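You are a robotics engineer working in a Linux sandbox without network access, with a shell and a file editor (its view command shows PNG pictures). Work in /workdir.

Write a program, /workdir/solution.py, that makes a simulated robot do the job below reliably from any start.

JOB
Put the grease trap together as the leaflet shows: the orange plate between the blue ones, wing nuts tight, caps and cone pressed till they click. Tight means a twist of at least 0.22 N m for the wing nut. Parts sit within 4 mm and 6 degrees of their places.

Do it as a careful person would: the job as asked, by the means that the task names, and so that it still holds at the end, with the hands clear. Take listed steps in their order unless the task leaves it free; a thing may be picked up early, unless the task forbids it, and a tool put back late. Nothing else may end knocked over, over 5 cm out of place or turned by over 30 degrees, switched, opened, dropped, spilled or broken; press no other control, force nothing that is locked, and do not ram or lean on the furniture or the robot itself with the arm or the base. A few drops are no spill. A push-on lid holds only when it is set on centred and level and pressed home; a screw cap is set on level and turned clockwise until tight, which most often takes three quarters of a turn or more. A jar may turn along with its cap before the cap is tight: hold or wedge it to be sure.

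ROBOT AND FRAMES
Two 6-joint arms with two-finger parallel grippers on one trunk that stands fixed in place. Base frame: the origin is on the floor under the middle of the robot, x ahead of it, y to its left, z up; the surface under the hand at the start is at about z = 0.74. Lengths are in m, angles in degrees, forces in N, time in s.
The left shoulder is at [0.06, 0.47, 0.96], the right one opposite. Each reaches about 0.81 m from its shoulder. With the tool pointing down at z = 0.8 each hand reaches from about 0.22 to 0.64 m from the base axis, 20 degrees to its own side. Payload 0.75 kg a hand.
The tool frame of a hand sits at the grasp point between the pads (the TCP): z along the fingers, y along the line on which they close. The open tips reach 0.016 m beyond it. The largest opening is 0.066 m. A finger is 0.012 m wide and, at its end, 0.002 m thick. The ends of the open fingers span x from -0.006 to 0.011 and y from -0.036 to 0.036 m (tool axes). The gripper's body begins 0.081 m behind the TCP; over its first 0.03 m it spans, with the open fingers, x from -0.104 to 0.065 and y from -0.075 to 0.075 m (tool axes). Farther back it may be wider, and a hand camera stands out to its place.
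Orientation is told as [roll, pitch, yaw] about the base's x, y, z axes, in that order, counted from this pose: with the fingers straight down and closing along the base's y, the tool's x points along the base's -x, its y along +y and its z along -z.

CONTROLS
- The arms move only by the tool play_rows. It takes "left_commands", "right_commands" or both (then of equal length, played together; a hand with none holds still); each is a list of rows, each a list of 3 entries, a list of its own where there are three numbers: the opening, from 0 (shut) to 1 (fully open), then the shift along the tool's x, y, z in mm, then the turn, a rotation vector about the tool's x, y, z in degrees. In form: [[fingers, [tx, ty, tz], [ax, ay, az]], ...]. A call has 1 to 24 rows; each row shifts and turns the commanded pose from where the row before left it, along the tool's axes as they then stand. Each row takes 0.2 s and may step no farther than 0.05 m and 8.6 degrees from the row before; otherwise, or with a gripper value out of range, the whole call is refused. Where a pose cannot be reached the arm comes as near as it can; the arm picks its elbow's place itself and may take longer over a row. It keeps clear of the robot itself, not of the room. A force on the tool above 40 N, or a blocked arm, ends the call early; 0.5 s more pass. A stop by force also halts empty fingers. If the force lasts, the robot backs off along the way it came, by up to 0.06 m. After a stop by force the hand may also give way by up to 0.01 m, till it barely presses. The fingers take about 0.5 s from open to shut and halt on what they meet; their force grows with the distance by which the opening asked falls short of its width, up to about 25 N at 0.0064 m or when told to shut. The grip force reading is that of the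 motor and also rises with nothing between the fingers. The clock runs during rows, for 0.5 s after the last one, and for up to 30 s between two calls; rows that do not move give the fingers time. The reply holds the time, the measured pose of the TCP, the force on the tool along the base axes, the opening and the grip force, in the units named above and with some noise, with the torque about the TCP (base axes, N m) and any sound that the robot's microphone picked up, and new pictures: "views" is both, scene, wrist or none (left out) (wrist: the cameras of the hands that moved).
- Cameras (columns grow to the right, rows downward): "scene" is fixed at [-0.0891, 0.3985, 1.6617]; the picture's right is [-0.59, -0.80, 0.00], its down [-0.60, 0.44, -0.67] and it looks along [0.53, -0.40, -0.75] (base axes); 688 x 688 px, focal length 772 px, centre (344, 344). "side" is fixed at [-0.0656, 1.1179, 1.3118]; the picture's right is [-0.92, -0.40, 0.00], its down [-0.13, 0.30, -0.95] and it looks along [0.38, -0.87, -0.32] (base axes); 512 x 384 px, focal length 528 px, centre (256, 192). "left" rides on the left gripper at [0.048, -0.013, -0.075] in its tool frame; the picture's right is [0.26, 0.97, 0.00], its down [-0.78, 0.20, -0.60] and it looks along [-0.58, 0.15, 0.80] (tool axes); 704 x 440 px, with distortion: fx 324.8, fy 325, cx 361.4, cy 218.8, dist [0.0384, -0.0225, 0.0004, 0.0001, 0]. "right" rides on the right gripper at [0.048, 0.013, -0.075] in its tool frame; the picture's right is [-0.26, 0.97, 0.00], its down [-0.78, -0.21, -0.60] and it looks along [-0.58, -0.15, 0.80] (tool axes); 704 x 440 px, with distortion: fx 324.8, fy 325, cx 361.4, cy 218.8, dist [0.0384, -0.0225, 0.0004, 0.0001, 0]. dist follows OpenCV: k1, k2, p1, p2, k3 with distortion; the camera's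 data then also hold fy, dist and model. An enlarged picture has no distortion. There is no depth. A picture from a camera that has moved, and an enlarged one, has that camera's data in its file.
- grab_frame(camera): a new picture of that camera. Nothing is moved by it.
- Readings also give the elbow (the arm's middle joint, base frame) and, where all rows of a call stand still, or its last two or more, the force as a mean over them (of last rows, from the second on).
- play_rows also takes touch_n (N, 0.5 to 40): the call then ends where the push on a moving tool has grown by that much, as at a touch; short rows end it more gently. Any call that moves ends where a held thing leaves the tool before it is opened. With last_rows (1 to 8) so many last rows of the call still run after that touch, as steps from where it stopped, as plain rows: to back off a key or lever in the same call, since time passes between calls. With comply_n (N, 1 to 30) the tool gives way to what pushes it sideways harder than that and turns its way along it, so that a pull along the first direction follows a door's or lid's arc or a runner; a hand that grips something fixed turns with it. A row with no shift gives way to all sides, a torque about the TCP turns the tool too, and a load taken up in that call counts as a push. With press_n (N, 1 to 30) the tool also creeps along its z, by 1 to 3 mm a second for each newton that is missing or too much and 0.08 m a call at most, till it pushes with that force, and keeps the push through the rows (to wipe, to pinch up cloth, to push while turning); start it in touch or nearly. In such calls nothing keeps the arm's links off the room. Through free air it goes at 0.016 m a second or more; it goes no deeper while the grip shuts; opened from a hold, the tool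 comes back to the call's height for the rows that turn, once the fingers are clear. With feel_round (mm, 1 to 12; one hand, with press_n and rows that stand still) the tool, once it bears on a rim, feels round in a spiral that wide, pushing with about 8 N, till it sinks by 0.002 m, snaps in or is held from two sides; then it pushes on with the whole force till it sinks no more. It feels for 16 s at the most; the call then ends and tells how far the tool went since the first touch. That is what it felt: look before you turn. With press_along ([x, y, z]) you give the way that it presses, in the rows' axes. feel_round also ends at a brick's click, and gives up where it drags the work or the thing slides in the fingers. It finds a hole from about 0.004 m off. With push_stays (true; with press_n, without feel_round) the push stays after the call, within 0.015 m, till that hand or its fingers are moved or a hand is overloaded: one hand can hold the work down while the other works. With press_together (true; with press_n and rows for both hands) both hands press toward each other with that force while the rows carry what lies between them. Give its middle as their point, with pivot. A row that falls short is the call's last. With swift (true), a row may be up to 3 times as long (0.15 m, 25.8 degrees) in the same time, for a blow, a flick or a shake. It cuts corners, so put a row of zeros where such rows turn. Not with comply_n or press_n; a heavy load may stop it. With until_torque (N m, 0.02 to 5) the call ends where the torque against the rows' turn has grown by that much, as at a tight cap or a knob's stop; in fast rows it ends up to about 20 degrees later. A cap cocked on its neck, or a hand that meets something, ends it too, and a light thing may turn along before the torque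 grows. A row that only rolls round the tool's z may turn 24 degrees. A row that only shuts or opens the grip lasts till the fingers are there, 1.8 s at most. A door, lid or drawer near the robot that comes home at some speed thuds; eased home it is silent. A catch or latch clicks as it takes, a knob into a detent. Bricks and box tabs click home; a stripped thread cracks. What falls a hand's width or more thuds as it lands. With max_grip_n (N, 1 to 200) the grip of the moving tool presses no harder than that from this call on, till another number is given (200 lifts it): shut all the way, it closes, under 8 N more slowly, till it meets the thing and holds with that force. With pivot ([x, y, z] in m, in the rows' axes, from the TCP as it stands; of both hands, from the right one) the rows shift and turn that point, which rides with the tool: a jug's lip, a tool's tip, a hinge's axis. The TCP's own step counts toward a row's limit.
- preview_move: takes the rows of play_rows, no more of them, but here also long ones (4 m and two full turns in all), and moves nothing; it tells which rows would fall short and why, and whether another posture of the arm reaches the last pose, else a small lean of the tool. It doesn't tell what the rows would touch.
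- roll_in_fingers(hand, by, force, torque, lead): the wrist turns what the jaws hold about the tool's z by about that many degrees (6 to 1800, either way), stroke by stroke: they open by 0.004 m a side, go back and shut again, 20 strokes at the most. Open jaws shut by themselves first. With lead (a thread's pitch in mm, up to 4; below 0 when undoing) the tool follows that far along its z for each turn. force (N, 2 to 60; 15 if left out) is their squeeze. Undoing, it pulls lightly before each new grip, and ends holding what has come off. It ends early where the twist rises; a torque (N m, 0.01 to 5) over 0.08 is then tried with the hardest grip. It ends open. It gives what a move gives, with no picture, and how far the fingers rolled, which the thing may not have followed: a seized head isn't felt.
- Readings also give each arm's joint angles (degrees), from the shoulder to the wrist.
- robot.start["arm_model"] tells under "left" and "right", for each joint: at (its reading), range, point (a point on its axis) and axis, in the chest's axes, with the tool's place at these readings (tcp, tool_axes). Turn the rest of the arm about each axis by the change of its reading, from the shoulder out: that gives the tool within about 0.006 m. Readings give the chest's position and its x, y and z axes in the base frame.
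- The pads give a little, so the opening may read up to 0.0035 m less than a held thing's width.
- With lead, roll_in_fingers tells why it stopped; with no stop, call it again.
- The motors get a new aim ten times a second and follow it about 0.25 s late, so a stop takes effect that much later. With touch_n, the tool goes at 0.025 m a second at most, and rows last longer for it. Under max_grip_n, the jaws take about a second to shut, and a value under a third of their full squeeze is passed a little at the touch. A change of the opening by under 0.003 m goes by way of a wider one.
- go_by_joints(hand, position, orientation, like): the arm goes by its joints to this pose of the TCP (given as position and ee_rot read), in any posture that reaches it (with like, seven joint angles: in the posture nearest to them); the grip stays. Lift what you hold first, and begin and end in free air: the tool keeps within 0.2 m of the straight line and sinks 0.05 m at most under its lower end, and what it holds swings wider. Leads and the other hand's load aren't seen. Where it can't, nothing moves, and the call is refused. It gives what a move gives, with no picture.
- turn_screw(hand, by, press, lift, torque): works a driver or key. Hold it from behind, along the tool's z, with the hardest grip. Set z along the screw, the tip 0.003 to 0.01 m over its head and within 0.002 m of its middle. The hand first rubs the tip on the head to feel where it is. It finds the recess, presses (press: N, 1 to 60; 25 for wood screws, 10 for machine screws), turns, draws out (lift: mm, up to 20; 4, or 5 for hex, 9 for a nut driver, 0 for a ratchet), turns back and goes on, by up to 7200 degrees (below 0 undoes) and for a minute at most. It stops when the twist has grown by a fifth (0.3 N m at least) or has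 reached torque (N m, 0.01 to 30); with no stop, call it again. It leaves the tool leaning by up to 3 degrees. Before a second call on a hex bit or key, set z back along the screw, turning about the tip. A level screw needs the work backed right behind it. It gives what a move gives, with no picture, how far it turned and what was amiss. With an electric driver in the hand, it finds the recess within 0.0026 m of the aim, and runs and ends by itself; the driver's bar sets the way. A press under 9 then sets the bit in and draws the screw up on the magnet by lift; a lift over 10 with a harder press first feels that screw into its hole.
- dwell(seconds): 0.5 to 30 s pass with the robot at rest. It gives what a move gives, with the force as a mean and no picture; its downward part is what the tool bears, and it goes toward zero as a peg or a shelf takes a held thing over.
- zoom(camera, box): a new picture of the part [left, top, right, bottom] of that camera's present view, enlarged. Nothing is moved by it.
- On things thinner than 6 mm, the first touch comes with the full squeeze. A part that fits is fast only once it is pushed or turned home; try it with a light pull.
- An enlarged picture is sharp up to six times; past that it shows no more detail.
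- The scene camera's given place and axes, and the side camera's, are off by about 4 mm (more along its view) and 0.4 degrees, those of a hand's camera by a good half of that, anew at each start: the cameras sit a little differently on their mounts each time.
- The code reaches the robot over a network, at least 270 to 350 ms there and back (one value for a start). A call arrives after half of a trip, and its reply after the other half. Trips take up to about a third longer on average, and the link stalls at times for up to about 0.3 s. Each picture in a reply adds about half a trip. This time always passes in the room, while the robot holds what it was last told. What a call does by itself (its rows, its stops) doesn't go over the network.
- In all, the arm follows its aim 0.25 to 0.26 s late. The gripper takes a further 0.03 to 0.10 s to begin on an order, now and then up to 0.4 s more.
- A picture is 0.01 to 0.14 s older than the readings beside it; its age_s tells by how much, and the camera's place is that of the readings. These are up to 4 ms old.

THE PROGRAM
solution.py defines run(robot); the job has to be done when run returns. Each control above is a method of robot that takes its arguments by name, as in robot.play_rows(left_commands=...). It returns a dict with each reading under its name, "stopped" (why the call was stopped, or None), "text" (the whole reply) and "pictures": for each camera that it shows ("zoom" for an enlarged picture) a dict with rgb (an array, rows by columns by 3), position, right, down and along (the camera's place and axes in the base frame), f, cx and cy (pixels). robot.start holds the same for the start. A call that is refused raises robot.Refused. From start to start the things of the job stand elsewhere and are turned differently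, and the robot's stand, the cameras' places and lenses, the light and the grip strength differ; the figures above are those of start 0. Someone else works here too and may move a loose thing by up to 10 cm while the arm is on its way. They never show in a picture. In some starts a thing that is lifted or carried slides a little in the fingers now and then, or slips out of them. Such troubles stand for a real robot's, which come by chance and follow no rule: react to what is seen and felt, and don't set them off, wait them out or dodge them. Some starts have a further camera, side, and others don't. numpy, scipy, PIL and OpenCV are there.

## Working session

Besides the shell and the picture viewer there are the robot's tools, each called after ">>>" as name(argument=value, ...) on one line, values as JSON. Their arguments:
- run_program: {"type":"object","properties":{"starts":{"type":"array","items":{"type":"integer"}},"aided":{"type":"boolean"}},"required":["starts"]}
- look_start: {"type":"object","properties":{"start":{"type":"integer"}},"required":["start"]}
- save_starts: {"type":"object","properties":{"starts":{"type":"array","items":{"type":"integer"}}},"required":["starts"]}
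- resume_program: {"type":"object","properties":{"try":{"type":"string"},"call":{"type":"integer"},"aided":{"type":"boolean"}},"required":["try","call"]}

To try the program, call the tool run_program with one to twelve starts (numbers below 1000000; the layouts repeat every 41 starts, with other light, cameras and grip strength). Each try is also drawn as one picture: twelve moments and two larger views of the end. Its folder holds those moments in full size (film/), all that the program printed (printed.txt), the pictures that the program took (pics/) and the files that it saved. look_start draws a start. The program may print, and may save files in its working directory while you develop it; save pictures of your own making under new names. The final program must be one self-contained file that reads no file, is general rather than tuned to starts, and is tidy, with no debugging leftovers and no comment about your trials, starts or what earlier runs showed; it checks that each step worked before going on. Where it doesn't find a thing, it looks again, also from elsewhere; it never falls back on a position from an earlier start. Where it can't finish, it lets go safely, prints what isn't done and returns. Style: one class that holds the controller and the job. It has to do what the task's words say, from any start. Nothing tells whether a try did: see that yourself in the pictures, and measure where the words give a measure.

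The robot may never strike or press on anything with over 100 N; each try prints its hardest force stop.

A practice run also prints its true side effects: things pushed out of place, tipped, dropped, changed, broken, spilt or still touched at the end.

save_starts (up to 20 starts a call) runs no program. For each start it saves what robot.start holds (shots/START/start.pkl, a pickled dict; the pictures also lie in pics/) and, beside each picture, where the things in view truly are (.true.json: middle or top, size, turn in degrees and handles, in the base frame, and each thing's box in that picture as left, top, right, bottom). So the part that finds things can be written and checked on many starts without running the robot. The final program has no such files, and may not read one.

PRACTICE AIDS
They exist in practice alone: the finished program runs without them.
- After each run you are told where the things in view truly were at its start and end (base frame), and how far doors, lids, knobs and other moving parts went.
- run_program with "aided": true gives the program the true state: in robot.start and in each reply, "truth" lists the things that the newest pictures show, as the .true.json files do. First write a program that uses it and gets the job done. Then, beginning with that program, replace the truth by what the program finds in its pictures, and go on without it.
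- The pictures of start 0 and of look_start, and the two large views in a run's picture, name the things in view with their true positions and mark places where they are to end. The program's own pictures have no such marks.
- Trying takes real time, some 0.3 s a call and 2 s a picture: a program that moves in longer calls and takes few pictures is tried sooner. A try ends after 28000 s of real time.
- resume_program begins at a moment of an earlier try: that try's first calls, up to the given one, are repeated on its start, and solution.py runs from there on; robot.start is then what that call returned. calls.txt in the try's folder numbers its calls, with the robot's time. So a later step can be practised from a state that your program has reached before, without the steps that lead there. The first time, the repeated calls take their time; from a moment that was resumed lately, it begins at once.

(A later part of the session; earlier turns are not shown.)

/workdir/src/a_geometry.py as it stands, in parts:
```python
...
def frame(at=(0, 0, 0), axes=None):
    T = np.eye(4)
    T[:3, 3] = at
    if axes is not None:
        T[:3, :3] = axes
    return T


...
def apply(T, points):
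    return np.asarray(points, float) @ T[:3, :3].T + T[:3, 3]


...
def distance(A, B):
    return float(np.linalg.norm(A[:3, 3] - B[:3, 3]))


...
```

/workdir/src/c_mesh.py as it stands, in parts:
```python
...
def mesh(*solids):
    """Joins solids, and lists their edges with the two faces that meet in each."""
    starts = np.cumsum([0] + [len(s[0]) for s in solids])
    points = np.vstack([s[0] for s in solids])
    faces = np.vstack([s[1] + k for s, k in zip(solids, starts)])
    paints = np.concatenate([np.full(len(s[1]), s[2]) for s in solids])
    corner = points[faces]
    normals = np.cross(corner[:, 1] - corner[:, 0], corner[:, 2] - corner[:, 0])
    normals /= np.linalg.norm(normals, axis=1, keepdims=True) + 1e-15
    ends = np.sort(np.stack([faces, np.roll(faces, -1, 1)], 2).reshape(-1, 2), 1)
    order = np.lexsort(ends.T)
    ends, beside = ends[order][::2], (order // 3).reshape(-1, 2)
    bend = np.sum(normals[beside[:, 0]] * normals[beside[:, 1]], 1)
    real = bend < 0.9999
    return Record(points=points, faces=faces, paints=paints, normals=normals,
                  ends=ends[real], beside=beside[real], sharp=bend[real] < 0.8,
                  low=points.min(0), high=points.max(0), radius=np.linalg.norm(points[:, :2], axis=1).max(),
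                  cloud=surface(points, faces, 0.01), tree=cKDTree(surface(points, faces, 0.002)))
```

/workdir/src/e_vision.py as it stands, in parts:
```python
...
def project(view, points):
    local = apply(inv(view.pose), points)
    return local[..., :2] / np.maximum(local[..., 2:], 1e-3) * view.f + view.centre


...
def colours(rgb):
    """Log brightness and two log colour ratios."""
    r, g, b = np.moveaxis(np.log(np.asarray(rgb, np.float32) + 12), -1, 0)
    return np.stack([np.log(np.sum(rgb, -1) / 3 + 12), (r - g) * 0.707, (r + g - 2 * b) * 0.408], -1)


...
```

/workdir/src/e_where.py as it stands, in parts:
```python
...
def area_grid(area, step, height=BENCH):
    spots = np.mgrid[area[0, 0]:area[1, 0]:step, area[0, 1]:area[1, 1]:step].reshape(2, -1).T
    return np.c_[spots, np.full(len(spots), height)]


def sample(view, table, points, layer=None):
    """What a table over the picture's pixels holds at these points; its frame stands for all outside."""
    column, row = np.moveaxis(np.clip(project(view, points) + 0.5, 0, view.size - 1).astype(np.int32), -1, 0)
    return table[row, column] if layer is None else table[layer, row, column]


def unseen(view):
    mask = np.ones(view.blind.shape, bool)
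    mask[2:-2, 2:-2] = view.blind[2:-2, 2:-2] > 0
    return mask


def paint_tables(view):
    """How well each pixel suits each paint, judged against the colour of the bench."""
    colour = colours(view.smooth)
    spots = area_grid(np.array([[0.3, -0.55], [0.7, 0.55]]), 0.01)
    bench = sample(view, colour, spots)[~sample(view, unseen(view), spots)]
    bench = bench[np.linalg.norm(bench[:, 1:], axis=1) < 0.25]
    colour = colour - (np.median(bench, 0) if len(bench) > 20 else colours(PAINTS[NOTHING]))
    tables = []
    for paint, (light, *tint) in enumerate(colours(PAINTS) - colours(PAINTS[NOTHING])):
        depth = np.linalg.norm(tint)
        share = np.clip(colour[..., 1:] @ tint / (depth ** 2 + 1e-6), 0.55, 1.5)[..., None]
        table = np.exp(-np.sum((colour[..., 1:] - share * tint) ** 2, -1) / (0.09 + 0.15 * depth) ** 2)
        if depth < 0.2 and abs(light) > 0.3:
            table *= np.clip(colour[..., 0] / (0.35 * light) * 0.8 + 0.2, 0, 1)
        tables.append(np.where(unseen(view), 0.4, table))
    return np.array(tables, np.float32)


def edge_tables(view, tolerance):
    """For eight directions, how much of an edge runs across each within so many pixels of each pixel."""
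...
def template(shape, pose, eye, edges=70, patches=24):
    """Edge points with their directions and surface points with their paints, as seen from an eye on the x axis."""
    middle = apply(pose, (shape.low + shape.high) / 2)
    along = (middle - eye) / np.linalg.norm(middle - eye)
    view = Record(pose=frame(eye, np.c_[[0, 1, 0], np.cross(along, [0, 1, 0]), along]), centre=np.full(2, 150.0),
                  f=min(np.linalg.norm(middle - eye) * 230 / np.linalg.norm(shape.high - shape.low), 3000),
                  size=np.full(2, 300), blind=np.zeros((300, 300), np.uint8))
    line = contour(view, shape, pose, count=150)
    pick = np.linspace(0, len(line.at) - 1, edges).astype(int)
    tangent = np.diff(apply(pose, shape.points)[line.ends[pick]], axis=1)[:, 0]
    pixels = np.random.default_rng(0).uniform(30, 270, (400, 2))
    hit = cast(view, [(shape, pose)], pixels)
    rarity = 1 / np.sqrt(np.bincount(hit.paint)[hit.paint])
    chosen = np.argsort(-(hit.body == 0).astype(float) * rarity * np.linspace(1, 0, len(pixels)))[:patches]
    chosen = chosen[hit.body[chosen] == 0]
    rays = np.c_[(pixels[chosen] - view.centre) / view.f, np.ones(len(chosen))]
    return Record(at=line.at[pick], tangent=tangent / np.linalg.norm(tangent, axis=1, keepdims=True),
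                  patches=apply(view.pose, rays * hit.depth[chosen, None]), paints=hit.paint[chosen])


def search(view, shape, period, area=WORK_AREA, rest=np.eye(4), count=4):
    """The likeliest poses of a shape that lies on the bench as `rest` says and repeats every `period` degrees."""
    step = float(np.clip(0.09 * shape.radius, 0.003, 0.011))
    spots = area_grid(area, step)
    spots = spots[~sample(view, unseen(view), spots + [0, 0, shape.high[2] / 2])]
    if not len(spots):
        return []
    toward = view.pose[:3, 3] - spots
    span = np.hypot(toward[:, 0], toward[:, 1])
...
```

```bash
cd /workdir; cat src/g_core.py src/h_look.py
```

```text
class Setback(Exception):
    """A step did not come off."""


class GreaseTrapJob:
    """The controller and the job.

    One Kalman filter holds the errors of the arms' readings and of the poses of the cameras and things.
    `tool` is where a hand truly is, `read` what its motors tell and `aim` what they were told.
    """

    def __init__(self, robot):
        self.robot = robot
        self.state, self.cov = np.zeros(0), np.zeros((0, 0))
        self.bodies, self.lenses, self.arms, self.sounds = {}, {}, {}, []
        for name, picture in robot.start["pictures"].items():
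            self.lenses[name] = view_of(picture)
        for name in self.lenses.keys() - set(HANDS):
            self.add(name + " camera", self.lenses[name].pose, spread([0.004, 0.004, 0.007], 0.4))
        for hand in HANDS:
            read = self.read_pose(robot.start, hand)
            mount = inv(read) @ self.lenses[hand].pose
            errors = np.r_[np.radians([1, 1, 1, 2.2, 2.2, 2.2]), np.radians([0.08, 0.15, 0.6, 0.4]), [0.002] * 3]
            self.arms[hand] = Record(read=read, aim=read, bias=np.zeros(6), grip=1.0, adrift=True, mount=mount,
                                     rows=self.enrol(np.diag(errors)), local=self.enrol(LOCAL_ERROR),
                                     mount_known=False, parked=False)
            self.add(hand + " camera", mount, spread([0.0025, 0.0025, 0.003], 0.25), hand)
        self.take_readings(robot.start)

    # ------------------------------------------------------------ the filter

    def enrol(self, root):
        """Adds unknowns to the filter and returns their rows."""
        n = len(self.state)
        self.state, self.cov = np.r_[self.state, np.zeros(len(root))], block_diag(self.cov, root @ root.T)
        return np.arange(n, len(self.state))

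    def add(self, name, place, root, holder=None):
        """Enters a body afresh, at a place on its holder or in the room."""
        rows = self.bodies[name].rows if name in self.bodies else self.enrol(root)
        self.cov[rows], self.cov[:, rows] = 0, 0
        self.bodies[name] = Record(place=place, holder=holder, rows=rows)
        self.doubt(name, root)

    def doubt(self, name, root):
        """Widens a body's uncertainty, along its own axes."""
        rows = self.bodies[name].rows
        self.cov[np.ix_(rows, rows)] += root @ root.T

    def arm_errors(self, hand, q):
        """Errors of the joint readings (degrees), and a further shift and turn of the tool."""
        arm = self.arms[hand]
        x = self.state[arm.rows]
        flex = np.r_[0, x[6:10], 0] * weight_torques(chain(hand, q))
        return np.degrees(x[:6] + flex), self.state[arm.local] + np.r_[x[10:], 0, 0, 0]

    def tool(self, hand):
        q = self.arms[hand].q
        offsets, rest = self.arm_errors(hand, q)
        pose = chain(hand, q + offsets).tool
        return twist(rest, pose[:3, 3]) @ pose

    def readings_for(self, hand, tool):
        offsets, rest = self.arm_errors(hand, joints_for(hand, tool))
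        return joints_for(hand, twist(-rest, tool[:3, 3]) @ tool) - offsets

    def pose(self, name):
        if name in HANDS:
            return self.tool(name)
        body = self.bodies[name]
        return self.pose(body.holder) @ body.place if body.holder else body.place

    def layout(self):
        return {name: self.pose(name) for name in self.bodies if name.split()[0] in SHAPES}

    def held_by(self, hand):
        return next((name for name in SEATS if name in self.bodies and self.bodies[name].holder == hand), None)

    def gain(self, name, pivot):
        """How the filter's unknowns shift and turn a hand or body about the pivot."""
        gain = np.zeros((6, len(self.state)))
        if name in HANDS:
            arm = self.arms[name]
            joints = chain(name, arm.q)
            J = jacobian(joints)
            gain[:, arm.rows] = np.c_[J, (J * weight_torques(joints))[:, 1:5], np.eye(6, 3)]
            gain[:, arm.local] = np.eye(6)
            return carried(frame(joints.tool[:3, 3]), pivot) @ gain
        if name is None:
            return gain
        gain[:, self.bodies[name].rows] = carried(self.pose(name), pivot)
        return gain + self.gain(self.bodies[name].holder, pivot)

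    def learn(self, gain, prior, found):
        """The Kalman update for a fit of gain @ unknowns that began with this prior."""
        shared = self.cov @ gain.T
        self.state += shared @ np.linalg.solve(prior, found.step)
        self.cov -= shared @ np.linalg.solve(np.eye(6) + found.information @ prior, found.information) @ shared.T
        self.cov = (self.cov + self.cov.T) / 2
        for body in self.bodies.values():
            body.place = body.place @ twist(self.state[body.rows], np.zeros(3))
            self.state[body.rows] = 0

    def hand_over(self, name, holder):
        """Lets a body ride on another holder from now on, or on none."""
        body, pose = self.bodies[name], self.pose(name)
        gain = self.gain(body.holder, pose[:3, 3]) - self.gain(holder, pose[:3, 3])
        change = np.eye(len(self.state))
        change[body.rows] += carried(pose, pose[:3, 3]).T @ gain
        self.cov = change @ self.cov @ change.T
        body.holder, body.place = holder, inv(self.pose(holder)) @ pose if holder else pose

    # ------------------------------------------------------------ talking to the robot

    @staticmethod
    def read_pose(reply, hand):
        return frame(reply[hand + "_position"],
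                     Rotation.from_euler("xyz", reply[hand + "_ee_rot"], degrees=True).as_matrix() @ DOWN)

    def note_pose(self, hand, read):
        """Takes in a hand's new reading; what was learnt about its local error fades as it moves."""
        arm = self.arms[hand]
        step = difference(read, arm.read)
        keep = math.exp(-max(np.linalg.norm(step[:3]) / 0.15 + np.linalg.norm(step[3:]) / 1.2 - 0.005, 0))
        self.state[arm.local] *= keep
        self.cov[arm.local] *= keep
        self.cov[:, arm.local] *= keep
        self.cov[np.ix_(arm.local, arm.local)] += (1 - keep ** 2) * LOCAL_ERROR ** 2
        arm.read, arm.q = read, joints_for(hand, read)

    def take_readings(self, reply):
        for hand, arm in self.arms.items():
            self.note_pose(hand, self.read_pose(reply, hand))
            arm.opening = reply[hand + "_opening"]
            arm.load = np.r_[reply[hand + "_wrist_force"], reply[hand + "_torque"]]

    def call(self, control, **arguments):
        try:
            reply = getattr(self.robot, control)(**arguments)
        except self.robot.Refused as refusal:
            raise Setback(f"{control} was refused: {refusal}") from None
        if "left_position" in reply:
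            self.take_readings(reply)
        return reply

    def anchor(self, hand):
        """Ties the command, which a stop leaves unknown, to a known pose again."""
        arm = self.arms[hand]
        if arm.adrift:
            aim = drawn_in(hand, chain(hand, arm.q + arm.bias).tool)
            angles = Rotation.from_matrix(aim[:3, :3] @ DOWN).as_euler("xyz", degrees=True)
            self.call("go_by_joints", hand=hand, position=aim[:3, 3].tolist(), orientation=angles.tolist())
            arm.aim, arm.adrift = aim, False

    def rows_through(self, hand, aims):
        """Rows that take the command through these poses."""
        arm, rows = self.arms[hand], []
        for aim in aims:
            start, gap = arm.aim, difference(aim, arm.aim)
            count = int(max(np.linalg.norm(gap[:3]) / 0.048, np.linalg.norm(gap[3:]) / 0.145)) + 1
            for k in range(1, count + 1):
                pose = aim if k == count else blend(start, aim, k / count)
                step, arm.aim = inv(arm.aim) @ pose, pose
                rows.append([arm.grip, (step[:3, 3] * 1000).tolist(), np.degrees(turn_of(step[:3, :3])).tolist()])
        return rows

    def play(self, aims, rest=0, **options):
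        """Takes each hand's command through its list of poses; returns why that was cut short, or None."""
        rows = {hand: self.rows_through(hand, path) for hand, path in aims.items()}
        count = max(max(map(len, rows.values())) + rest, 1)
        for hand, own in rows.items():
            own += [[self.arms[hand].grip, [0, 0, 0], [0, 0, 0]]] * (count - len(own))
        for first in range(0, count, 24):
            reply = self.call("play_rows", **{hand + "_commands": own[first:first + 24] for hand, own in rows.items()},
                              **options)
            if reply["stopped"]:
                for hand in aims:
                    self.arms[hand].aim, self.arms[hand].adrift = self.arms[hand].read, True
                return reply["stopped"]
        return None

    def set_opening(self, opening, *hands):
        for hand in hands:
            self.arms[hand].grip = min(opening / WIDEST, 1.0)
        self.play({hand: [] for hand in hands})

    # ------------------------------------------------------------ moving soft joints

    def friction(self, hand, q):
        """How far (degrees) each joint trails its command as it creeps."""
        weight = np.abs(weight_torques(chain(hand, q)))
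        return np.array([0.1, 0.09 * weight[1] + 0.05, 0.06 * weight[2] + 0.12, 0.1, 0.12, 0.1])

    def drive(self, paths, rest=1, free=True, push=None):
        """Runs hands through lists of true poses, a row for each, leading the joints by their lag.

        In free air it learns that lag anew. `push` is a force (N) for the hands to exert on the way.
        """
        aims, first, sense = {}, {}, {}
        for hand, poses in paths.items():
            arm = self.arms[hand]
            qs = np.array([arm.q] + [self.readings_for(hand, pose) for pose in poses])
            speeds = np.r_[qs[2:] - qs[:-2], np.zeros((1, 6))] / 2
            aims[hand], first[hand], sense[hand] = [], arm.q, np.zeros(6)
            for before, q, speed in zip(qs, qs[1:], speeds):
                sense[hand] = np.clip(sense[hand] + (q - before) / 0.1, -1, 1)
                lead = arm.bias + sense[hand] * self.friction(hand, q) + speed * SLUGGISH
                if push is not None:
                    lead = lead + np.degrees(jacobian(chain(hand, q))[:3].T @ push / STIFFNESS)
                aims[hand].append(drawn_in(hand, chain(hand, q + lead).tool))
        stopped = self.play(aims, rest)
        if stopped:
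            raise Setback(f"the move was stopped: {stopped}")
        for hand in paths if free else ():
            arm = self.arms[hand]
            friction, lag = self.friction(hand, arm.q), wrap(joints_for(hand, arm.aim) - arm.q)
            moving = (np.abs(sense[hand]) > 0.99) & (np.abs(arm.q - first[hand]) > 0.12)
            bias = np.where(moving, lag - sense[hand] * friction, np.clip(arm.bias, lag - friction, lag + friction))
            arm.bias = arm.bias + 0.8 * (bias - arm.bias)

    def glide(self, hand, goal, step=0.015, **options):
        """Moves a hand along a straight line, easing in and out."""
        start = self.tool(hand)
        gap = difference(goal, start)
        count = int(max(np.linalg.norm(gap[:3]), np.linalg.norm(gap[3:]) * 0.2) * 1.5 / step) + 1
        self.drive({hand: [blend(start, goal, share) for share in eased(count)]}, **options)

    def settle(self, hand, goal, tolerance=0.0008, point=PAD):
        """Brings a hand to a pose, and corrects it till a point that rides on it is within the tolerance."""
        for _ in range(5):
            miss = apply(goal, point) - apply(self.tool(hand), point)
            if np.linalg.norm(miss * [1, 1, 0.5]) < tolerance:
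                break
            self.glide(hand, goal)

    def travel(self, hand, goal):
        """Takes a hand and its load to a pose by a way that is clear."""
        arm, held = self.arms[hand], self.held_by(hand)
        self.anchor(hand)
        load = [apply(self.bodies[held].place, shape_of(held).cloud)] if held else []
        legs = plan_route(without(self.layout(), held), hand, self.tool(hand), goal,
                          max(arm.opening, arm.grip * WIDEST), load)
        if legs is None:
            raise Setback(f"there is no clear way for the {hand} hand")
        poses = []
        for leg in legs:
            marks = eased(int(0.8 * len(leg)) + 1) * (len(leg) - 1.001)
            poses += [blend(leg[int(mark)], leg[int(mark) + 1], mark % 1) for mark in marks]
        arm.parked = False
        self.drive({hand: poses}, rest=2)
    # ------------------------------------------------------------ looking

    def robot_pieces(self, hand):
        arm, tool = self.arms[hand], self.tool(hand)
        return ([apply(tool, piece) for piece in finger_pieces(arm.opening) + body_pieces(hand)]
                + link_pieces(chain(hand, joints_for(hand, tool))))

    def lens(self, camera):
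        """A camera's whole view as it now stands, with the robot blotted out."""
        view = Record(**vars(self.lenses[camera]))
        view.blind = np.zeros_like(view.blind)
        return self.place_view(view, camera)

    def place_view(self, view, camera):
        view.pose = self.pose(camera + " camera")
        for hand in HANDS:
            if hand == camera:
                blot(view, self.robot_pieces(hand)[:6], 4 if self.arms[hand].mount_known else 16)
            else:
                blot(view, self.robot_pieces(hand), int(0.006 * view.f / distance(view.pose, self.tool(hand))) + 2)
        return view

    def picture(self, camera, points=None):
        """A new picture from a camera, enlarged round the points if there are any."""
        lens = self.lenses[camera]
        low, high = np.zeros(2), lens.size
        if points is not None:
            pixels = project(self.lens(camera), points)
            half = np.minimum(max(np.max(np.ptp(pixels, axis=0) / lens.size) / 2, 1 / 12), 0.5) * lens.size
            middle = np.clip((pixels.min(0) + pixels.max(0)) / 2, half, lens.size - half)
            low, high = middle - half, middle + half
        reply = self.call("zoom", camera=camera, box=[int(v) for v in (*low, *high)])
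        view = view_of(reply["pictures"]["zoom"])
        if camera in HANDS:
            self.note_pose(camera, view.pose @ inv(self.arms[camera].mount))
            if not self.arms[camera].mount_known and self.arms[camera].opening > WIDEST - 0.001:
                self.arms[camera].mount_known = self.measure(view, camera, camera).good
        return self.place_view(view, camera)

    def measure(self, view, camera, name, slack=None):
        """Fits a thing, or the camera's own open fingers, in a picture, and learns from a good fit.

        `slack` allows for the thing having moved; it counts only if the fit is good.
        """
        shape, pose = OPEN_FINGERS if name in HANDS else shape_of(name), self.pose(name)
        pivot = apply(pose, PAD if name in HANDS else (shape.low + shape.high) / 2)
        view.pose = self.pose(camera + " camera")
        gain = self.gain(name, pivot) - self.gain(camera + " camera", pivot)
        prior = gain @ self.cov @ gain.T + SIGHT_ERROR ** 2
        if slack is not None:
            prior += carried(pose, pivot) @ slack ** 2 @ carried(pose, pivot).T
        others = [] if name in HANDS else [(shape_of(n), p) for n, p in without(self.layout(), name).items()]
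        found = fit([view], shape, pose, np.linalg.cholesky(prior), others, pivot)
        found.surprise = found.step @ np.linalg.solve(prior, found.step)
        found.shown = found.count >= 30
        found.good = found.shown and found.match > 0.45 and found.surprise < 30
        if found.good:
            if slack is not None:
                self.doubt(name, slack)
            self.learn(gain, prior, found)
        return found

    def look(self, camera, *names, points=None):
        """Measures these things in a new picture, after the big ones that tell where the camera is."""
        view = self.picture(camera, points)
        marks = [name for name in ("tank", "lid", "rack") if name not in names and self.bodies[name].holder not in HANDS]
        return {name: self.measure(view, camera, name) for name in (*marks, *names)}

    def corners_of(self, name, margin=0.01):
        shape = shape_of(name)
        return apply(self.pose(name), corners(*np.c_[shape.low - margin, shape.high + margin] * 1000))
```

```bash
cd /workdir; cat src/j_handle.py dev/devjob.py dev/lib.py; cat tmp/t2.py tmp/t5.py tmp/lays.py
```

```text
    # ------------------------------------------------------------ handling parts

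    def park(self, hand):
        """Takes an empty hand out of the way and out of the scene camera's view of the bench."""
        arm = self.arms[hand]
        if not arm.parked:
            arm.grip = 1.0
            self.travel(hand, out_of_view(hand, self.lenses["scene"]))
            arm.parked = True

    def take(self, plan):
        """Picks a part up in the planned grip."""
        name, hand, part = plan.name, plan.hand, kind_of(plan.name)
        self.park(OTHER[hand])
        expected = self.pose(name)
        clear = self.corners_of(name, 0)[:, 2].max() - apply(expected @ plan.grip, TIPS)[:, 2].min() + 0.007
        self.arms[hand].grip = 1.0
        self.travel(hand, drawn_in(hand, lifted(expected @ plan.grip, clear + 0.028), REACH))
        if not self.look(hand, name)[name].good:
            raise Setback(f"the {name} is not where it was")
        goal = self.pose(name) @ plan.grip
        self.arms[hand].grip = wide_for(plan.width) / WIDEST
        self.settle(hand, lifted(goal, clear), 0.002)
        self.settle(hand, goal, 0.0012)
        self.set_opening(0, hand)
        if not -0.005 < self.arms[hand].opening - plan.width < 0.002:
            raise Setback(f"the fingers missed the {name}")
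        self.hand_over(name, hand)
        self.bodies[name].place = squared_up(self.bodies[name].place, plan.grip)
        self.doubt(name, carried(inv(self.bodies[name].place) @ frame(PAD), np.zeros(3)) @ GRIP_ERROR)
        self.glide(hand, lifted(self.tool(hand), part.rise), 0.012, rest=2)
        self.look(hand, name)

    def lower(self, hand, goal, depth, step=0.003):
        """Lowers a hand along the upright through a pose, to that depth under it at most, till it bears.

        Returns how high over the pose it came to rest.
        """
        height = self.tool(hand)[2, 3] - goal[2, 3]
        while height > -depth:
            height = max(height - step, -depth)
            self.drive({hand: [lifted(goal, height)]}, free=False)
            if self.tool(hand)[2, 3] - goal[2, 3] > height + 0.005:
                break
        return self.tool(hand)[2, 3] - goal[2, 3]

    def let_go(self, plan, holder=None):
        """Eases off, opens the fingers and lifts them clear of the part."""
        name, hand = plan.name, plan.hand
        self.drive({hand: [self.tool(hand)]}, free=False)
        self.hand_over(name, holder)
        self.set_opening(plan.width + 2 * GAP_TO_LEAVE, hand)
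        tool = self.tool(hand)
        clear = self.corners_of(name, 0)[:, 2].max() - apply(tool, TIPS)[:, 2].min() + 0.008
        self.glide(hand, lifted(tool, clear), 0.008)
        self.arms[hand].grip = 1.0
        self.travel(hand, drawn_in(hand, lifted(tool, clear + 0.025), REACH))

    def shift(self, plan):
        """Moves a part to another spot on the bench."""
        name, hand = plan.name, plan.hand
        self.take(plan)
        self.travel(hand, lifted(plan.goal @ inv(self.bodies[name].place), kind_of(name).rise))
        self.look(hand, name)
        goal = plan.goal @ inv(self.bodies[name].place)
        self.glide(hand, lifted(goal, 0.004))
        self.lower(hand, goal, 0.009)
        self.let_go(plan)
        pose = self.pose(name)
        self.add(name, frame([*pose[:2, 3], BENCH], rz(heading(pose))), spread([0.003, 0.003, 0.0003], [0.1, 0.1, 3]))
        self.look(hand, name)

    def haul(self, plan):
        """Draws the tank along its way with both hands, its near edge lifted so that it can't tip."""
        for hand, hold in plan.holds.items():
            self.arms[hand].grip = 1.0
            self.travel(hand, drawn_in(hand, lifted(self.pose("tank") @ hold, 0.05), REACH))
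            if not self.look(hand, "tank")["tank"].good:
                raise Setback("the tank is not where it was")
            self.arms[hand].grip = wide_for(WALL) / WIDEST
            self.settle(hand, lifted(self.pose("tank") @ hold, 0.022), 0.002)
            self.settle(hand, self.pose("tank") @ hold, 0.0012)
        self.set_opening(0, *HANDS)
        start, holds = self.pose("tank"), {hand: inv(self.pose("tank")) @ self.tool(hand) for hand in HANDS}
        here, lag, raise_by = start, np.zeros(6), 0.014
        self.drive({hand: [lifted(start @ hold, raise_by * s) for s in eased(4)] for hand, hold in holds.items()}, free=False)
        for goal in plan.way[1:] + plan.way[-1:] * 2:
            before, here = here, twist(lag, goal[:3, 3]) @ goal
            self.drive({hand: [lifted(blend(before, here, s) @ hold, raise_by) for s in np.arange(1, 5) / 4]
                        for hand, hold in holds.items()}, free=False)
            tank = level_pose([self.tool(hand)[:3, 3] for hand in HANDS], [holds[hand][:3, 3] for hand in HANDS])
            lag = np.clip(lag + 0.6 * difference(goal, tank), [-0.03] * 3 + [-0.15] * 3, [0.03] * 3 + [0.15] * 3)
        self.drive({hand: [blend(lifted(here, raise_by), tank, s) @ hold for s in eased(5)] for hand, hold in holds.items()}, free=False)
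        self.drive({hand: [self.tool(hand)] for hand in HANDS}, free=False)
        tank = level_pose([self.tool(hand)[:3, 3] for hand in HANDS], [holds[hand][:3, 3] for hand in HANDS])
        self.set_opening(wide_for(WALL), *HANDS)
        self.add("tank", tank, spread([0.004, 0.004, 0.0003], [0.05, 0.05, 2]))
        for hand in HANDS:
            self.glide(hand, lifted(self.tool(hand), 0.045), 0.008)
            self.set_opening(WIDEST, hand)
            self.look(hand, "tank")

    def insert(self, plan):
        """Brings the held part over its seat and lets it down into it."""
        name, hand, part, host = plan.name, plan.hand, kind_of(plan.name), SEATS[plan.name].host
        place = inv(self.pose(host)) @ plan.goal

        def goal():
            return self.pose(host) @ place @ inv(self.bodies[name].place)

        self.travel(hand, lifted(goal(), part.entry))
        self.look(hand, host, name)
        point = apply(self.bodies[name].place, np.zeros(3))
        self.settle(hand, lifted(goal(), part.gate + 0.008), 0.002, point)
        self.look(hand, host, name)
        self.look("scene", host, name, points=np.vstack([self.corners_of(name), apply(self.pose(host) @ place, [0, 0, part.gate])]))
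        self.settle(hand, lifted(goal(), part.gate + 0.004), 0.0007, point)
        height = self.lower(hand, lifted(goal(), part.gate), min(0.012, part.gate - 0.002))
        if height > -0.004:
            print("stuck", height)
        else:
            self.glide(hand, lifted(goal(), 0.003), 0.008, free=False) if part.gate > 0.03 else None
            height = self.lower(hand, goal(), 0.009)
        print(name, "rests at", height)
        return place
from lib import *
KNOWN=('stopped','text','clock','pictures','truth','taken','chest')
class Dev(V.GreaseTrapJob):
    def __init__(s,robot,state=None):
        s.f=open('log.txt','w',buffering=1); s.n=0; s.npic=0; s.t0=time.time(); s.truth=[]; s.im=None; s.clock=0
        if state:
            s.robot=robot; s.__dict__.update(pickle.load(open(state,'rb'))); s.take_readings(robot.start) if 'left_position' in robot.start else None
        else: super().__init__(robot)
    def say(s,*a): print(f'[{s.n} t{s.clock:.0f} r{time.time()-s.t0:.0f}]',*a,file=s.f)
    def checkpoint(s,tag,**extra):
        s.flush(); s.call('dwell',seconds=.5)
        d={k:v for k,v in s.__dict__.items() if k not in('robot','f','t0','im')}; d.update(extra)
        pickle.dump(d,open(f'cp_{s.n}_{tag.replace(" ","_")}.pkl','wb')); s.say('CHECKPOINT',tag)
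    def call(s,control,**a):
        s.n+=1
        r=super().call(control,**a); s.clock=r.get('clock',s.clock)
        if r.get('truth') and control in('zoom','grab_frame'): s.truth=r['truth']
        odd={k:v for k,v in r.items() if not k.startswith(('left_','right_','left joints','right joints')+KNOWN) and 'times' not in k}
        if odd or r['stopped']: s.say('  !!',control,r['stopped'],odd)
        return r
    def flush(s):
        if s.im is not None: cv2.imwrite(s.imname,s.im,[1,88]); s.im=None
    def picture(s,camera,points=None):
        s.flush(); s.npic+=1; s.imname=f'v{s.npic:03d}_{camera}.jpg'
        v=super().picture(camera,points); s.im=v.rgb[:,:,::-1].copy()
        e=cv2.morphologyEx(v.blind,cv2.MORPH_GRADIENT,np.ones((2,2),np.uint8))>0; s.im[e]=(255,0,255)
        s.say('picture',s.imname); s.keep_view(v,camera); return v
    def keep_view(s,v,camera): pass
    def measure(s,view,camera,name,slack=None):
        f=super().measure(view,camera,name,slack)
        if f.count>=12:
            t=''
            if name not in V.HANDS:
                P=s.pose(name); sh=V.shape_of(name); c=V.apply(P,(sh.low+sh.high)/2)
                c_=[x for x in s.truth if NAMES.get(x['name'])==name.split()[0]]
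                if c_:
                    x=min(c_,key=lambda x:np.linalg.norm(x['centre']-c)); t=f"| est-true {(c-x['centre'])*1000} yaw {V.wrap(V.heading(P)-x['yaw'],180):.0f} lean {V.lean_of(P):.1f}/{x['tilt']}"
                if s.im is not None:
                    view.pose=s.pose(camera+' camera'); draw(view,sh,P,[(V.shape_of(n),p) for n,p in V.without(s.layout(),name).items()],im=s.im,col=(0,255,255) if f.good else (0,0,255))
            s.say(f'   {name:10s} {"ok " if f.good else "BAD"} m{f.match:.2f} n{f.count} s{f.surprise:.0f} step {f.step[:3]*1000} {np.degrees(f.step[3:])}',t)
        return f
    def drive(s,paths,**k):
        super().drive(paths,**k)
        for h,p in paths.items():
            d=V.difference(s.tool(h),p[-1]); a=s.arms[h]
            s.say(f' drive {h[0]} {len(p):2d} to {p[-1][:3,3].round(3)} miss {d[:3]*1000} {np.degrees(d[3:]).round(1)} F {a.load[:3]} op {a.opening*1000:.1f}',k if k else '')
    def set_opening(s,o,*hands):
        super().set_opening(o,*hands); s.say(' opening',round(o*1000,1),[round(s.arms[h].opening*1000,1) for h in hands])
    def survey_by_truth(s):
        sys.path.insert(0,'/workdir/tmp'); import lays
        t=[x for x in s.robot.start['truth']]; best=min(range(41),key=lambda st:sum(min(np.linalg.norm(np.subtract(x['centre'],y['centre'])) for y in lays.D[st]) for x in t))
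        L=lays.layout(best)
        for n,T in L.items(): s.add(n,T,V.spread([.003,.003,.0003],[.05,.05,1.5]))
        xt,yt=L['tank'][:2,3]; s.bench=np.array([[xt-.29,yt-.70],[xt+.12,yt+.70]])
import sys,glob,types,pickle,json,time,os
import numpy as np, cv2
sys.path.insert(0,'/workdir/dev')
np.set_printoptions(precision=2,suppress=True,linewidth=170)
def source():
    parts=[open(f).read().strip('\n') for f in sorted(glob.glob('/workdir/src/*.py'))]
    return ''.join(('\n\n' if p[0]==' ' else '\n\n\n')+p for p in parts).lstrip('\n')+'\n'
V=types.ModuleType('V'); _src=source(); _f=f'/tmp/src_{os.getpid()}.py'; open(_f,'w').write(_src); exec(compile(_src,_f,'exec'),V.__dict__)
NAMES={'grease trap tank':'tank','trap lid':'lid','scrap basket':'basket','baffle plate':'baffle','weir plate':'weir','standpipe':'pipe','pipe cap':'cap','vent cap':'vent','inlet cone':'cone','wing nut':'nut','slotted drying block':'rack'}
def truth(things):
    out=[(NAMES[t['name']],V.frame([*t['centre'][:2],t['foot_top_z'][0]],V.rz(t['yaw']))) for t in things if t['name'] in NAMES and NAMES[t['name']]!='rack']
    out=[(n,T) for k,(n,T) in enumerate(out) if not any(m==n and np.linalg.norm(U[:3,3]-T[:3,3])<.01 for m,U in out[:k])]
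    b=[T for n,T in out if n=='baffle']
    if len(b)==2: out.append(('rack',V.shifted(b[0],[0,0,-.008])))
    return out
def draw(view,shape,T,others=(),im=None,col=(0,255,255),scale=1):
    if im is None: im=cv2.resize(view.rgb[:,:,::-1],None,fx=scale,fy=scale,interpolation=cv2.INTER_CUBIC)
    c=V.contour(view,shape,T,others,count=900)
    for p in c.pixel:
        x,y=np.rint((p+.5)*scale-.5).astype(int); im[y,x]=col
        if x+1<im.shape[1]: im[y,x+1]=col
    return im
def montage(ims,cols,out='/workdir/tmp/m.png',W=2000):
    h=max(i.shape[0] for i in ims); w=max(i.shape[1] for i in ims); rows=(len(ims)+cols-1)//cols
    M=np.zeros((rows*h,cols*w,3),np.uint8)
    for k,i in enumerate(ims):
        r,c=divmod(k,cols); M[r*h:r*h+i.shape[0],c*w:c*w+i.shape[1]]=i
    if M.shape[1]>W: s=W/M.shape[1]; M=cv2.resize(M,None,fx=s,fy=s,interpolation=cv2.INTER_AREA)
    cv2.imwrite(out,M)
from lays import *
def sim(st):
    L=layout(st); t0=time.time(); xt,yt=L['tank'][:2,3]
    bench=np.array([[xt-.29,yt-.70],[xt+.12,yt+.70]])
    haul=V.plan_haul(L,bench)
    if not haul: print(st,'NO HAUL'); return topview(L,bench,None,str(st))
    L0=dict(L)
    S=haul.way[-1]; msg=f'{st} tank {L["tank"][:2,3]}->{S[:2,3].round(3)} {[tilt(g) for g in haul.holds.values()]} t{time.time()-t0:.0f} '
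    moves=[]
    for it in range(14):
        block=[n for n in V.SEATS if n not in V.RACKED and V.gap_to({n:L[n]},haul.swept,.012)<0]
        later=V.without(L,*block)|{'tank':S}
        todo=block+[n for n in V.SEATS if n not in V.RACKED and n not in block and not V.can_fit(later,n)]
        if not todo: break
        for n in todo:
            p=V.plan_staging(L,n,bench,V.without(later,*todo),[haul.swept])
            if p: break
        if not p: msg+=f'STUCK {todo}'; break
        L[n]=p.goal; moves.append(f'{n}:{p.hand[0]}{tilt(p.goal@p.grip)}')
    L['tank']=S; fit=[]
    for n in V.SEATS:
        p=V.plan_fitting(V.built_up_to(n,L),n); fit.append(f'{n}:{tilt(p.goal@p.grip)}/{p.cost:.1f}' if p else n+':NONE')
    print(msg,' '.join(moves),f't{time.time()-t0:.0f}\n      ',' '.join(fit),flush=True)
    return topview(L,bench,haul.swept,str(st),L0)
from multiprocessing import Pool
montage(Pool(2).map(sim,list(map(int,sys.argv[1:])),1),2 if len(sys.argv)<8 else 4)
from lays import *
FULL=V.joined((V.SHAPES['rack'],np.eye(4)),*[(V.SHAPES[n],T) for n,T in zip(('baffle','baffle','weir'),V.RACK_SLOTS)])
class Rob:
    def __init__(s,p): s.start=p
def one(st):
    p=pickle.load(open(f'shots/{st}/start.pkl','rb')); L=layout(st); J=V.GreaseTrapJob(Rob(p)); v=J.lens('scene'); out=f'{st:2d}'; t0=time.time()
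    for n,per in(('tank',360),('lid',180),('rack',360),('basket',180),('pipe',0),('cone',0),('cap',0),('vent',0),('nut',180)):
        sh=FULL if n=='rack' else V.SHAPES[n]; t1=time.time()
        c=V.search(v,sh,per); T=[L[n]] if n!='nut' else [L['nut in'],L['nut out']]
        out+=f' |{n}'
        for t in T:
            vis=1-V.sample(v,V.unseen(v),V.apply(t,sh.cloud)).mean()
            k=[i for i,x in enumerate(c) if V.distance(x.pose,t)<.035]
            wrong=[x.score for x in c if all(V.distance(x.pose,u)>.035 for u in T)]
            out+=(f' #{k[0]} {c[k[0]].score:.2f}' if k else ' MISS')+(f'(v{vis:.1f})' if vis<.9 else '')
        out+=f'/{max(wrong+[0]):.2f}'
        for x in c[:len(T)]:
            if any(V.distance(x.pose,t)<.035 for t in T) and n!='nut': V.blot(v,[V.apply(x.pose,sh.points)],1)
    print(out,f't{time.time()-t0:.0f}',flush=True)
from multiprocessing import Pool
Pool(2).map(one,list(map(int,sys.argv[1:])),1)
import sys; sys.path.insert(0,'/workdir/dev')
from lib import *
D=pickle.load(open('/workdir/tmp/truths.pkl','rb'))
def layout(st):
    T=truth(D[st%41]); L={}
    if st%41==35: T.append(('tank',V.frame([.635,-.05,.74],V.rz(-90))))
    for n,t in T:
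        if n not in('baffle','nut'): L[n]=t
    b=sorted([t for n,t in T if n=='baffle'],key=lambda t:V.distance(t,L['weir'])); L['baffle in'],L['baffle out']=b[1],b[0]
    b=sorted([t for n,t in T if n=='nut'],key=lambda t:np.linalg.norm(t[:3,3]-V.SHOULDER['left'])); L['nut in'],L['nut out']=b
    return L
def tilt(T): return round(np.degrees(np.arccos(-T[2,2])))
def topview(L,bench,swept=None,title='',L0=None):
    s=500; im=np.full((int(.75*s),int(1.7*s),3),40,np.uint8)
    P=lambda p:np.stack([(.8-p[...,1])*s,(.9-p[...,0])*s],-1).astype(int)
    cv2.rectangle(im,tuple(P(bench[0])),tuple(P(bench[1])),(90,90,90),-1)
    def dots(p,c):
        q=P(p); q=q[(q>=0).all(1)&(q<im.shape[1::-1]).all(1)]; im[q[:,1],q[:,0]]=c
    if swept is not None: dots(swept[swept[:,2]<.865],(130,110,130))
    for n,t in L.items():
        sh=V.shape_of(n); dots(V.apply(t,sh.tree.data),V.PAINTS[sh.paints[0]][::-1] if n not in('tank','cone') else (200,200,170))
        if L0 and V.distance(L0[n],t)>.001: cv2.line(im,tuple(P(L0[n][:3,3])),tuple(P(t[:3,3])),(0,255,255))
    for h in V.HANDS:
        for r in(.3,.6): cv2.circle(im,tuple(P(V.SHOULDER[h])),int(r*s),(0,120,0))
    cv2.putText(im,title,(5,20),0,.7,(255,255,255)); return im
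```

View /workdir/start0/pics/000_scene.png

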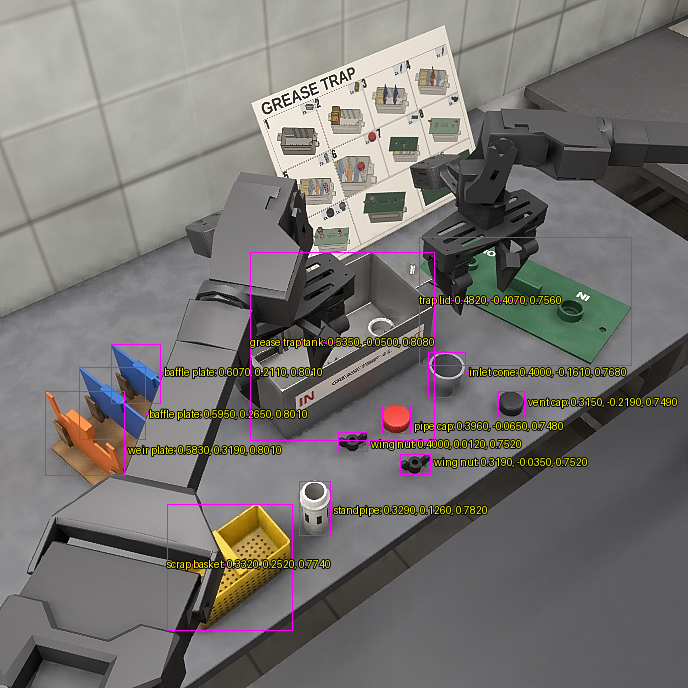

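```bash
cd /workdir; tail -18 tmp/t2.log; python3 - <<'E'
import re
p='src/e_where.py'; s=open(p).read()
i=s.index('def search(')
s=s[:i]+'''def search(view, shape, period, area, rest, count=3):
    """The likeliest poses of a shape that lies on the bench as `rest` says and repeats every `period` degrees."""
    radius = np.linalg.norm(apply(rest, shape.points)[:, :2], axis=1).max()
    step = float(np.clip(0.09 * radius, 0.003, 0.011))
    spots = area_grid(area, step)
    spots = spots[~sample(view, unseen(view), spots + apply(rest, shape.middle) * [0, 0, 1])]
    if not len(spots):
        return []
    toward = view.pose[:3, 3] - spots
    span = np.hypot(toward[:, 0], toward[:, 1])
    depth = np.median(toward @ -view.pose[:3, 2])
    paints = paint_tables(view, np.unique(shape.paints))
    edges = edge_tables(view, max(int(0.75 * step * view.f / depth), 1))
    facing = (toward[:, 0] + 1j * toward[:, 1]) / span

    def placed(points, which):
        flat = facing[which, None] * (points[:, 0] + 1j * points[:, 1])
        return spots[which, None] + np.stack([flat.real, flat.imag, np.broadcast_to(points[:, 2], flat.shape)], -1)

    def colour_score(pattern, which, every):
        return sample(view, paints, placed(pattern.patches[::every], which), pattern.paints[::every]).mean(1)

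    def edge_score(pattern, which, every):
        at = placed(pattern.at[::every], which)
        run = project(view, placed((pattern.at + 0.002 * pattern.tangent)[::every], which)) - project(view, at)
        return sample(view, edges, at, np.rint(np.arctan2(run[..., 0], -run[..., 1]) * 8 / np.pi).astype(int) % 8).mean(1)

    found = []
    bands = np.arctan2(toward[:, 2], span) // 0.4
    for band in np.unique(bands):
        within = np.flatnonzero(bands == band)
        eye = np.array([np.median(span[within]), 0, toward[0, 2]])
        for turn in np.linspace(0, period, max(int(math.radians(period) * radius / step / 1.5), 1), endpoint=False):
            pattern = template(shape, frame(axes=rz(turn)) @ rest, eye)
            which = within[colour_score(pattern, within, 5) > 0.3]
            which = which[np.argsort(-edge_score(pattern, which, 6))[:40 + len(which) // 12]]
            score = colour_score(pattern, which, 1) * edge_score(pattern, which, 1)
            found += [(score[k], which[k], turn) for k in np.argsort(-score)[:60] if score[k] > 0.15]
    best = []
    for score, k, turn in sorted(found, reverse=True):
        pose = frame(spots[k], rz(np.degrees(np.angle(facing[k])) + turn)) @ rest
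        if len(best) < count and all(distance(pose, other.pose) > 0.6 * radius for other in best):
            best.append(Record(pose=pose, score=score))
    return best


def bench_edge(view, area, axis, sense):
    """How far the bench is seen to go on beyond one side of an area that is known to lie on it."""
    colour, hidden = colours(view.smooth), unseen(view)
    line = np.full((80, 3), BENCH)
    line[:, 1 - axis] = np.linspace(*area[:, 1 - axis], len(line))
    half = 0.004 * np.eye(3)[axis]
    for edge in area[int(sense > 0), axis] + sense * np.arange(0, 0.3, 0.003):
        line[:, axis] = edge
        shown = ~(sample(view, hidden, line - half) | sample(view, hidden, line + half))
        change = sample(view, colour, line[shown] + half) - sample(view, colour, line[shown] - half)
        if shown.sum() < 12 or np.linalg.norm(np.median(change, 0)) > 0.08:
            break
    return edge
'''
s=s.replace('''def paint_tables(view):
    """How well each pixel suits each paint, judged against the colour of the bench."""''','''def paint_tables(view, paints):
    """How well each pixel suits each of these paints, judged against the colour of the bench."""''')
s=s.replace('''    tables = []
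    for paint, (light, *tint) in enumerate(colours(PAINTS) - colours(PAINTS[NOTHING])):
''','''    tables = np.zeros((len(PAINTS), *view.blind.shape), np.float32)
    for paint in paints:
        light, *tint = colours(PAINTS[paint]) - colours(PAINTS[NOTHING])
''')
s=s.replace('''        tables.append(np.where(unseen(view), 0.4, table))
    return np.array(tables, np.float32)''','''        tables[paint] = np.where(unseen(view), 0.4, table)
    return tables''')
s=s.replace("middle = apply(pose, (shape.low + shape.high) / 2)","middle = apply(pose, shape.middle)")
open(p,'w').write(s)
p='src/c_mesh.py'; s=open(p).read()
s=s.replace('''                  low=points.min(0), high=points.max(0), radius=np.linalg.norm(points[:, :2], axis=1).max(),
''','''                  low=points.min(0), high=points.max(0), middle=(points.min(0) + points.max(0)) / 2,
                  radius=np.linalg.norm(points[:, :2], axis=1).max(),
''')
open(p,'w').write(s)
p='src/h_look.py'; s=open(p).read()
s=s.replace("(shape.low + shape.high) / 2","shape.middle")
open(p,'w').write(s)
E
sed -i 's/c=V.search(v,sh,per)/c=V.search(v,sh,per,V.WORK_AREA,np.eye(4))/' tmp/t5.py; pkill -f t2.py; OMP_NUM_THREADS=1 python3 tmp/t5.py 0 1 2 3 4 5 6 7
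```

```text
32 tank [ 0.58 -0.05]->[0.39 0.02] [28, 20] t1  basket:l0 pipe:r10 cap:r10 nut in:l10 nut out:r10 cone:r0 t32
       basket:0/0.2 baffle in:49/6.9 baffle out:35/2.6 weir:20/1.2 pipe:0/0.0 cap:0/0.4 lid:20/1.0 nut in:0/1.3 nut out:0/1.3 cone:35/2.2 vent:0/1.3
34 tank [ 0.58 -0.1 ]->[0.39 0.02] [35, 20] t1  basket:l0 pipe:r10 cap:r10 nut in:l35 cone:r0 t27
       basket:0/0.1 baffle in:20/3.1 baffle out:35/2.0 weir:28/1.3 pipe:0/0.0 cap:0/0.4 lid:20/1.0 nut in:0/1.5 nut out:0/1.9 cone:35/2.2 vent:0/1.3
33 tank [ 0.58 -0.05]->[0.39 0.02] [28, 20] t1  basket:l0 pipe:r10 cap:r20 nut in:l10 nut out:r0 cone:r0 t33
       basket:0/0.2 baffle in:28/4.1 baffle out:35/2.1 weir:20/1.0 pipe:0/0.0 cap:0/0.4 lid:10/0.9 nut in:0/1.3 nut out:0/1.3 cone:35/2.2 vent:10/1.7
35 tank [ 0.64 -0.05]->[0.42 0.02] [42, 28] t1  basket:l10 cap:r10 nut in:l28 lid:r0 nut out:r0 t23
       basket:0/0.2 baffle in:35/4.6 baffle out:42/2.6 weir:35/2.3 pipe:10/0.2 cap:0/0.4 lid:20/1.4 nut in:0/1.3 nut out:0/1.3 cone:42/2.6 vent:0/1.4
36 tank [0.58 0.05]->[0.39 0.02] [20, 28] t1  cap:r35 nut in:l0 nut out:r0 cone:r10 pipe:l42 t33
       basket:0/0.1 baffle in:28/3.6 baffle out:28/2.0 weir:20/0.7 pipe:0/0.0 cap:0/0.4 lid:20/0.8 nut in:0/1.3 nut out:0/1.3 cone:35/2.2 vent:10/2.0
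37 tank [ 0.58 -0.1 ]->[0.39 0.02] [35, 20] t1  basket:l0 pipe:r42 cap:r20 nut in:l20 nut out:r0 cone:r0 t33
       basket:0/0.2 baffle in:28/4.0 baffle out:35/2.0 weir:28/1.1 pipe:0/0.0 cap:0/0.4 lid:20/1.0 nut in:0/1.4 nut out:0/1.3 cone:35/2.2 vent:0/1.3
38 tank [ 0.58 -0.1 ]->[0.39 0.02] [35, 20] t1  basket:l0 pipe:r28 cap:r10 nut in:l20 nut out:r0 cone:r0 t30
       basket:0/0.2 baffle in:35/5.2 baffle out:35/2.3 weir:28/1.4 pipe:0/0.0 cap:0/0.4 lid:20/1.0 nut in:0/1.3 nut out:0/1.3 cone:35/2.2 vent:0/1.3
39 tank [0.54 0.  ]->[0.39 0.02] [20, 20] t1  cap:r0 nut in:l0 nut out:r0 cone:r0 t34
       basket:0/0.1 baffle in:10/2.8 baffle out:28/2.1 weir:20/0.8 pipe:0/0.0 cap:0/0.4 lid:10/0.9 nut in:0/1.3 nut out:0/1.3 cone:35/2.2 vent:35/3.6
40 tank [0.58 0.05]->[0.39 0.02] [20, 28] t1  cap:r20 nut in:l0 nut out:r0 cone:r10 vent:r0 pipe:l10 pipe:r0 t26
       basket:0/0.1 baffle in:28/3.5 baffle out:35/2.3 weir:42/2.9 pipe:0/0.0 cap:0/0.4 lid:20/1.0 nut in:0/1.3 nut out:0/1.3 cone:35/2.2 vent:0/1.3
 0 |tank MISS(v0.4)/0.37 |lid #1 0.24(v0.5)/0.29 |rack MISS(v0.0)/0.00 |basket MISS(v0.3)/0.00 |pipe #0 0.36/0.21 |cone #0 0.77/0.32 |cap #0 0.86/0.00 |vent #0 0.76/0.23 |nut #1 0.60 #0 0.70/0.20 t22
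 1 |tank #0 0.64/0.41 |lid #0 0.55(v0.8)/0.24 |rack #0 0.64/0.16 |basket #0 0.74/0.33 |pipe #0 0.50/0.35 |cone #0 0.81/0.38 |cap #0 0.67(v0.9)/0.00 |vent #0 0.69/0.30 |nut #1 0.52 #0 0.56/0.00 t29
 2 |tank #0 0.62/0.38 |lid #0 0.63/0.25 |rack #0 0.46(v0.9)/0.29 |basket #0 0.77/0.37 |pipe MISS(v0.7)/0.21 |cone #0 0.78/0.33 |cap #0 0.65(v0.8)/0.00 |vent #0 0.64/0.34 |nut #0 0.62 #1 0.41/0.37 t28
 3 |tank MISS(v0.5)/0.38 |lid #0 0.36(v0.5)/0.26 |rack #0 0.62/0.24 |basket MISS(v0.2)/0.00 |pipe MISS(v0.0)/0.28 |cone #0 0.77/0.36 |cap #0 0.87/0.00 |vent #0 0.82/0.21 |nut #1 0.46 #0 0.54/0.31 t23
 4 |tank #0 0.74/0.41 |lid #0 0.75/0.28 |rack #0 0.33(v0.6)/0.20 |basket #0 0.36(v0.9)/0.27 |pipe MISS(v0.6)/0.18 |cone #0 0.75/0.31 |cap #0 0.80/0.00 |vent #0 0.66/0.36 |nut #1 0.36 #0 0.59/0.00 t22
 5 |tank #0 0.56(v0.8)/0.47 |lid MISS(v0.3)/0.17 |rack #0 0.64/0.26 |basket #0 0.83/0.36 |pipe #0 0.51/0.26 |cone #0 0.52/0.28 |cap #0 0.40(v0.3)/0.00 |vent #2 0.15(v0.6)/0.19 |nut #1 0.44 #0 0.45/0.00 t22
 6 |tank #0 0.66/0.41 |lid #0 0.51(v0.7)/0.28 |rack #0 0.55/0.22 |basket #0 0.66(v0.9)/0.27 |pipe #0 0.40/0.25 |cone #0 0.80/0.42 |cap #0 0.68/0.00 |vent #0 0.49(v0.7)/0.31 |nut #1 0.50 #0 0.62/0.00 t32
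 7 |tank #0 0.71/0.42 |lid #0 0.73/0.31 |rack #0 0.58/0.19 |basket #0 0.80/0.27 |pipe #0 0.51/0.25 |cone #0 0.78/0.36 |cap #0 0.86/0.00 |vent #0 0.72/0.20 |nut #0 0.56 #1 0.45/0.00 t33
```

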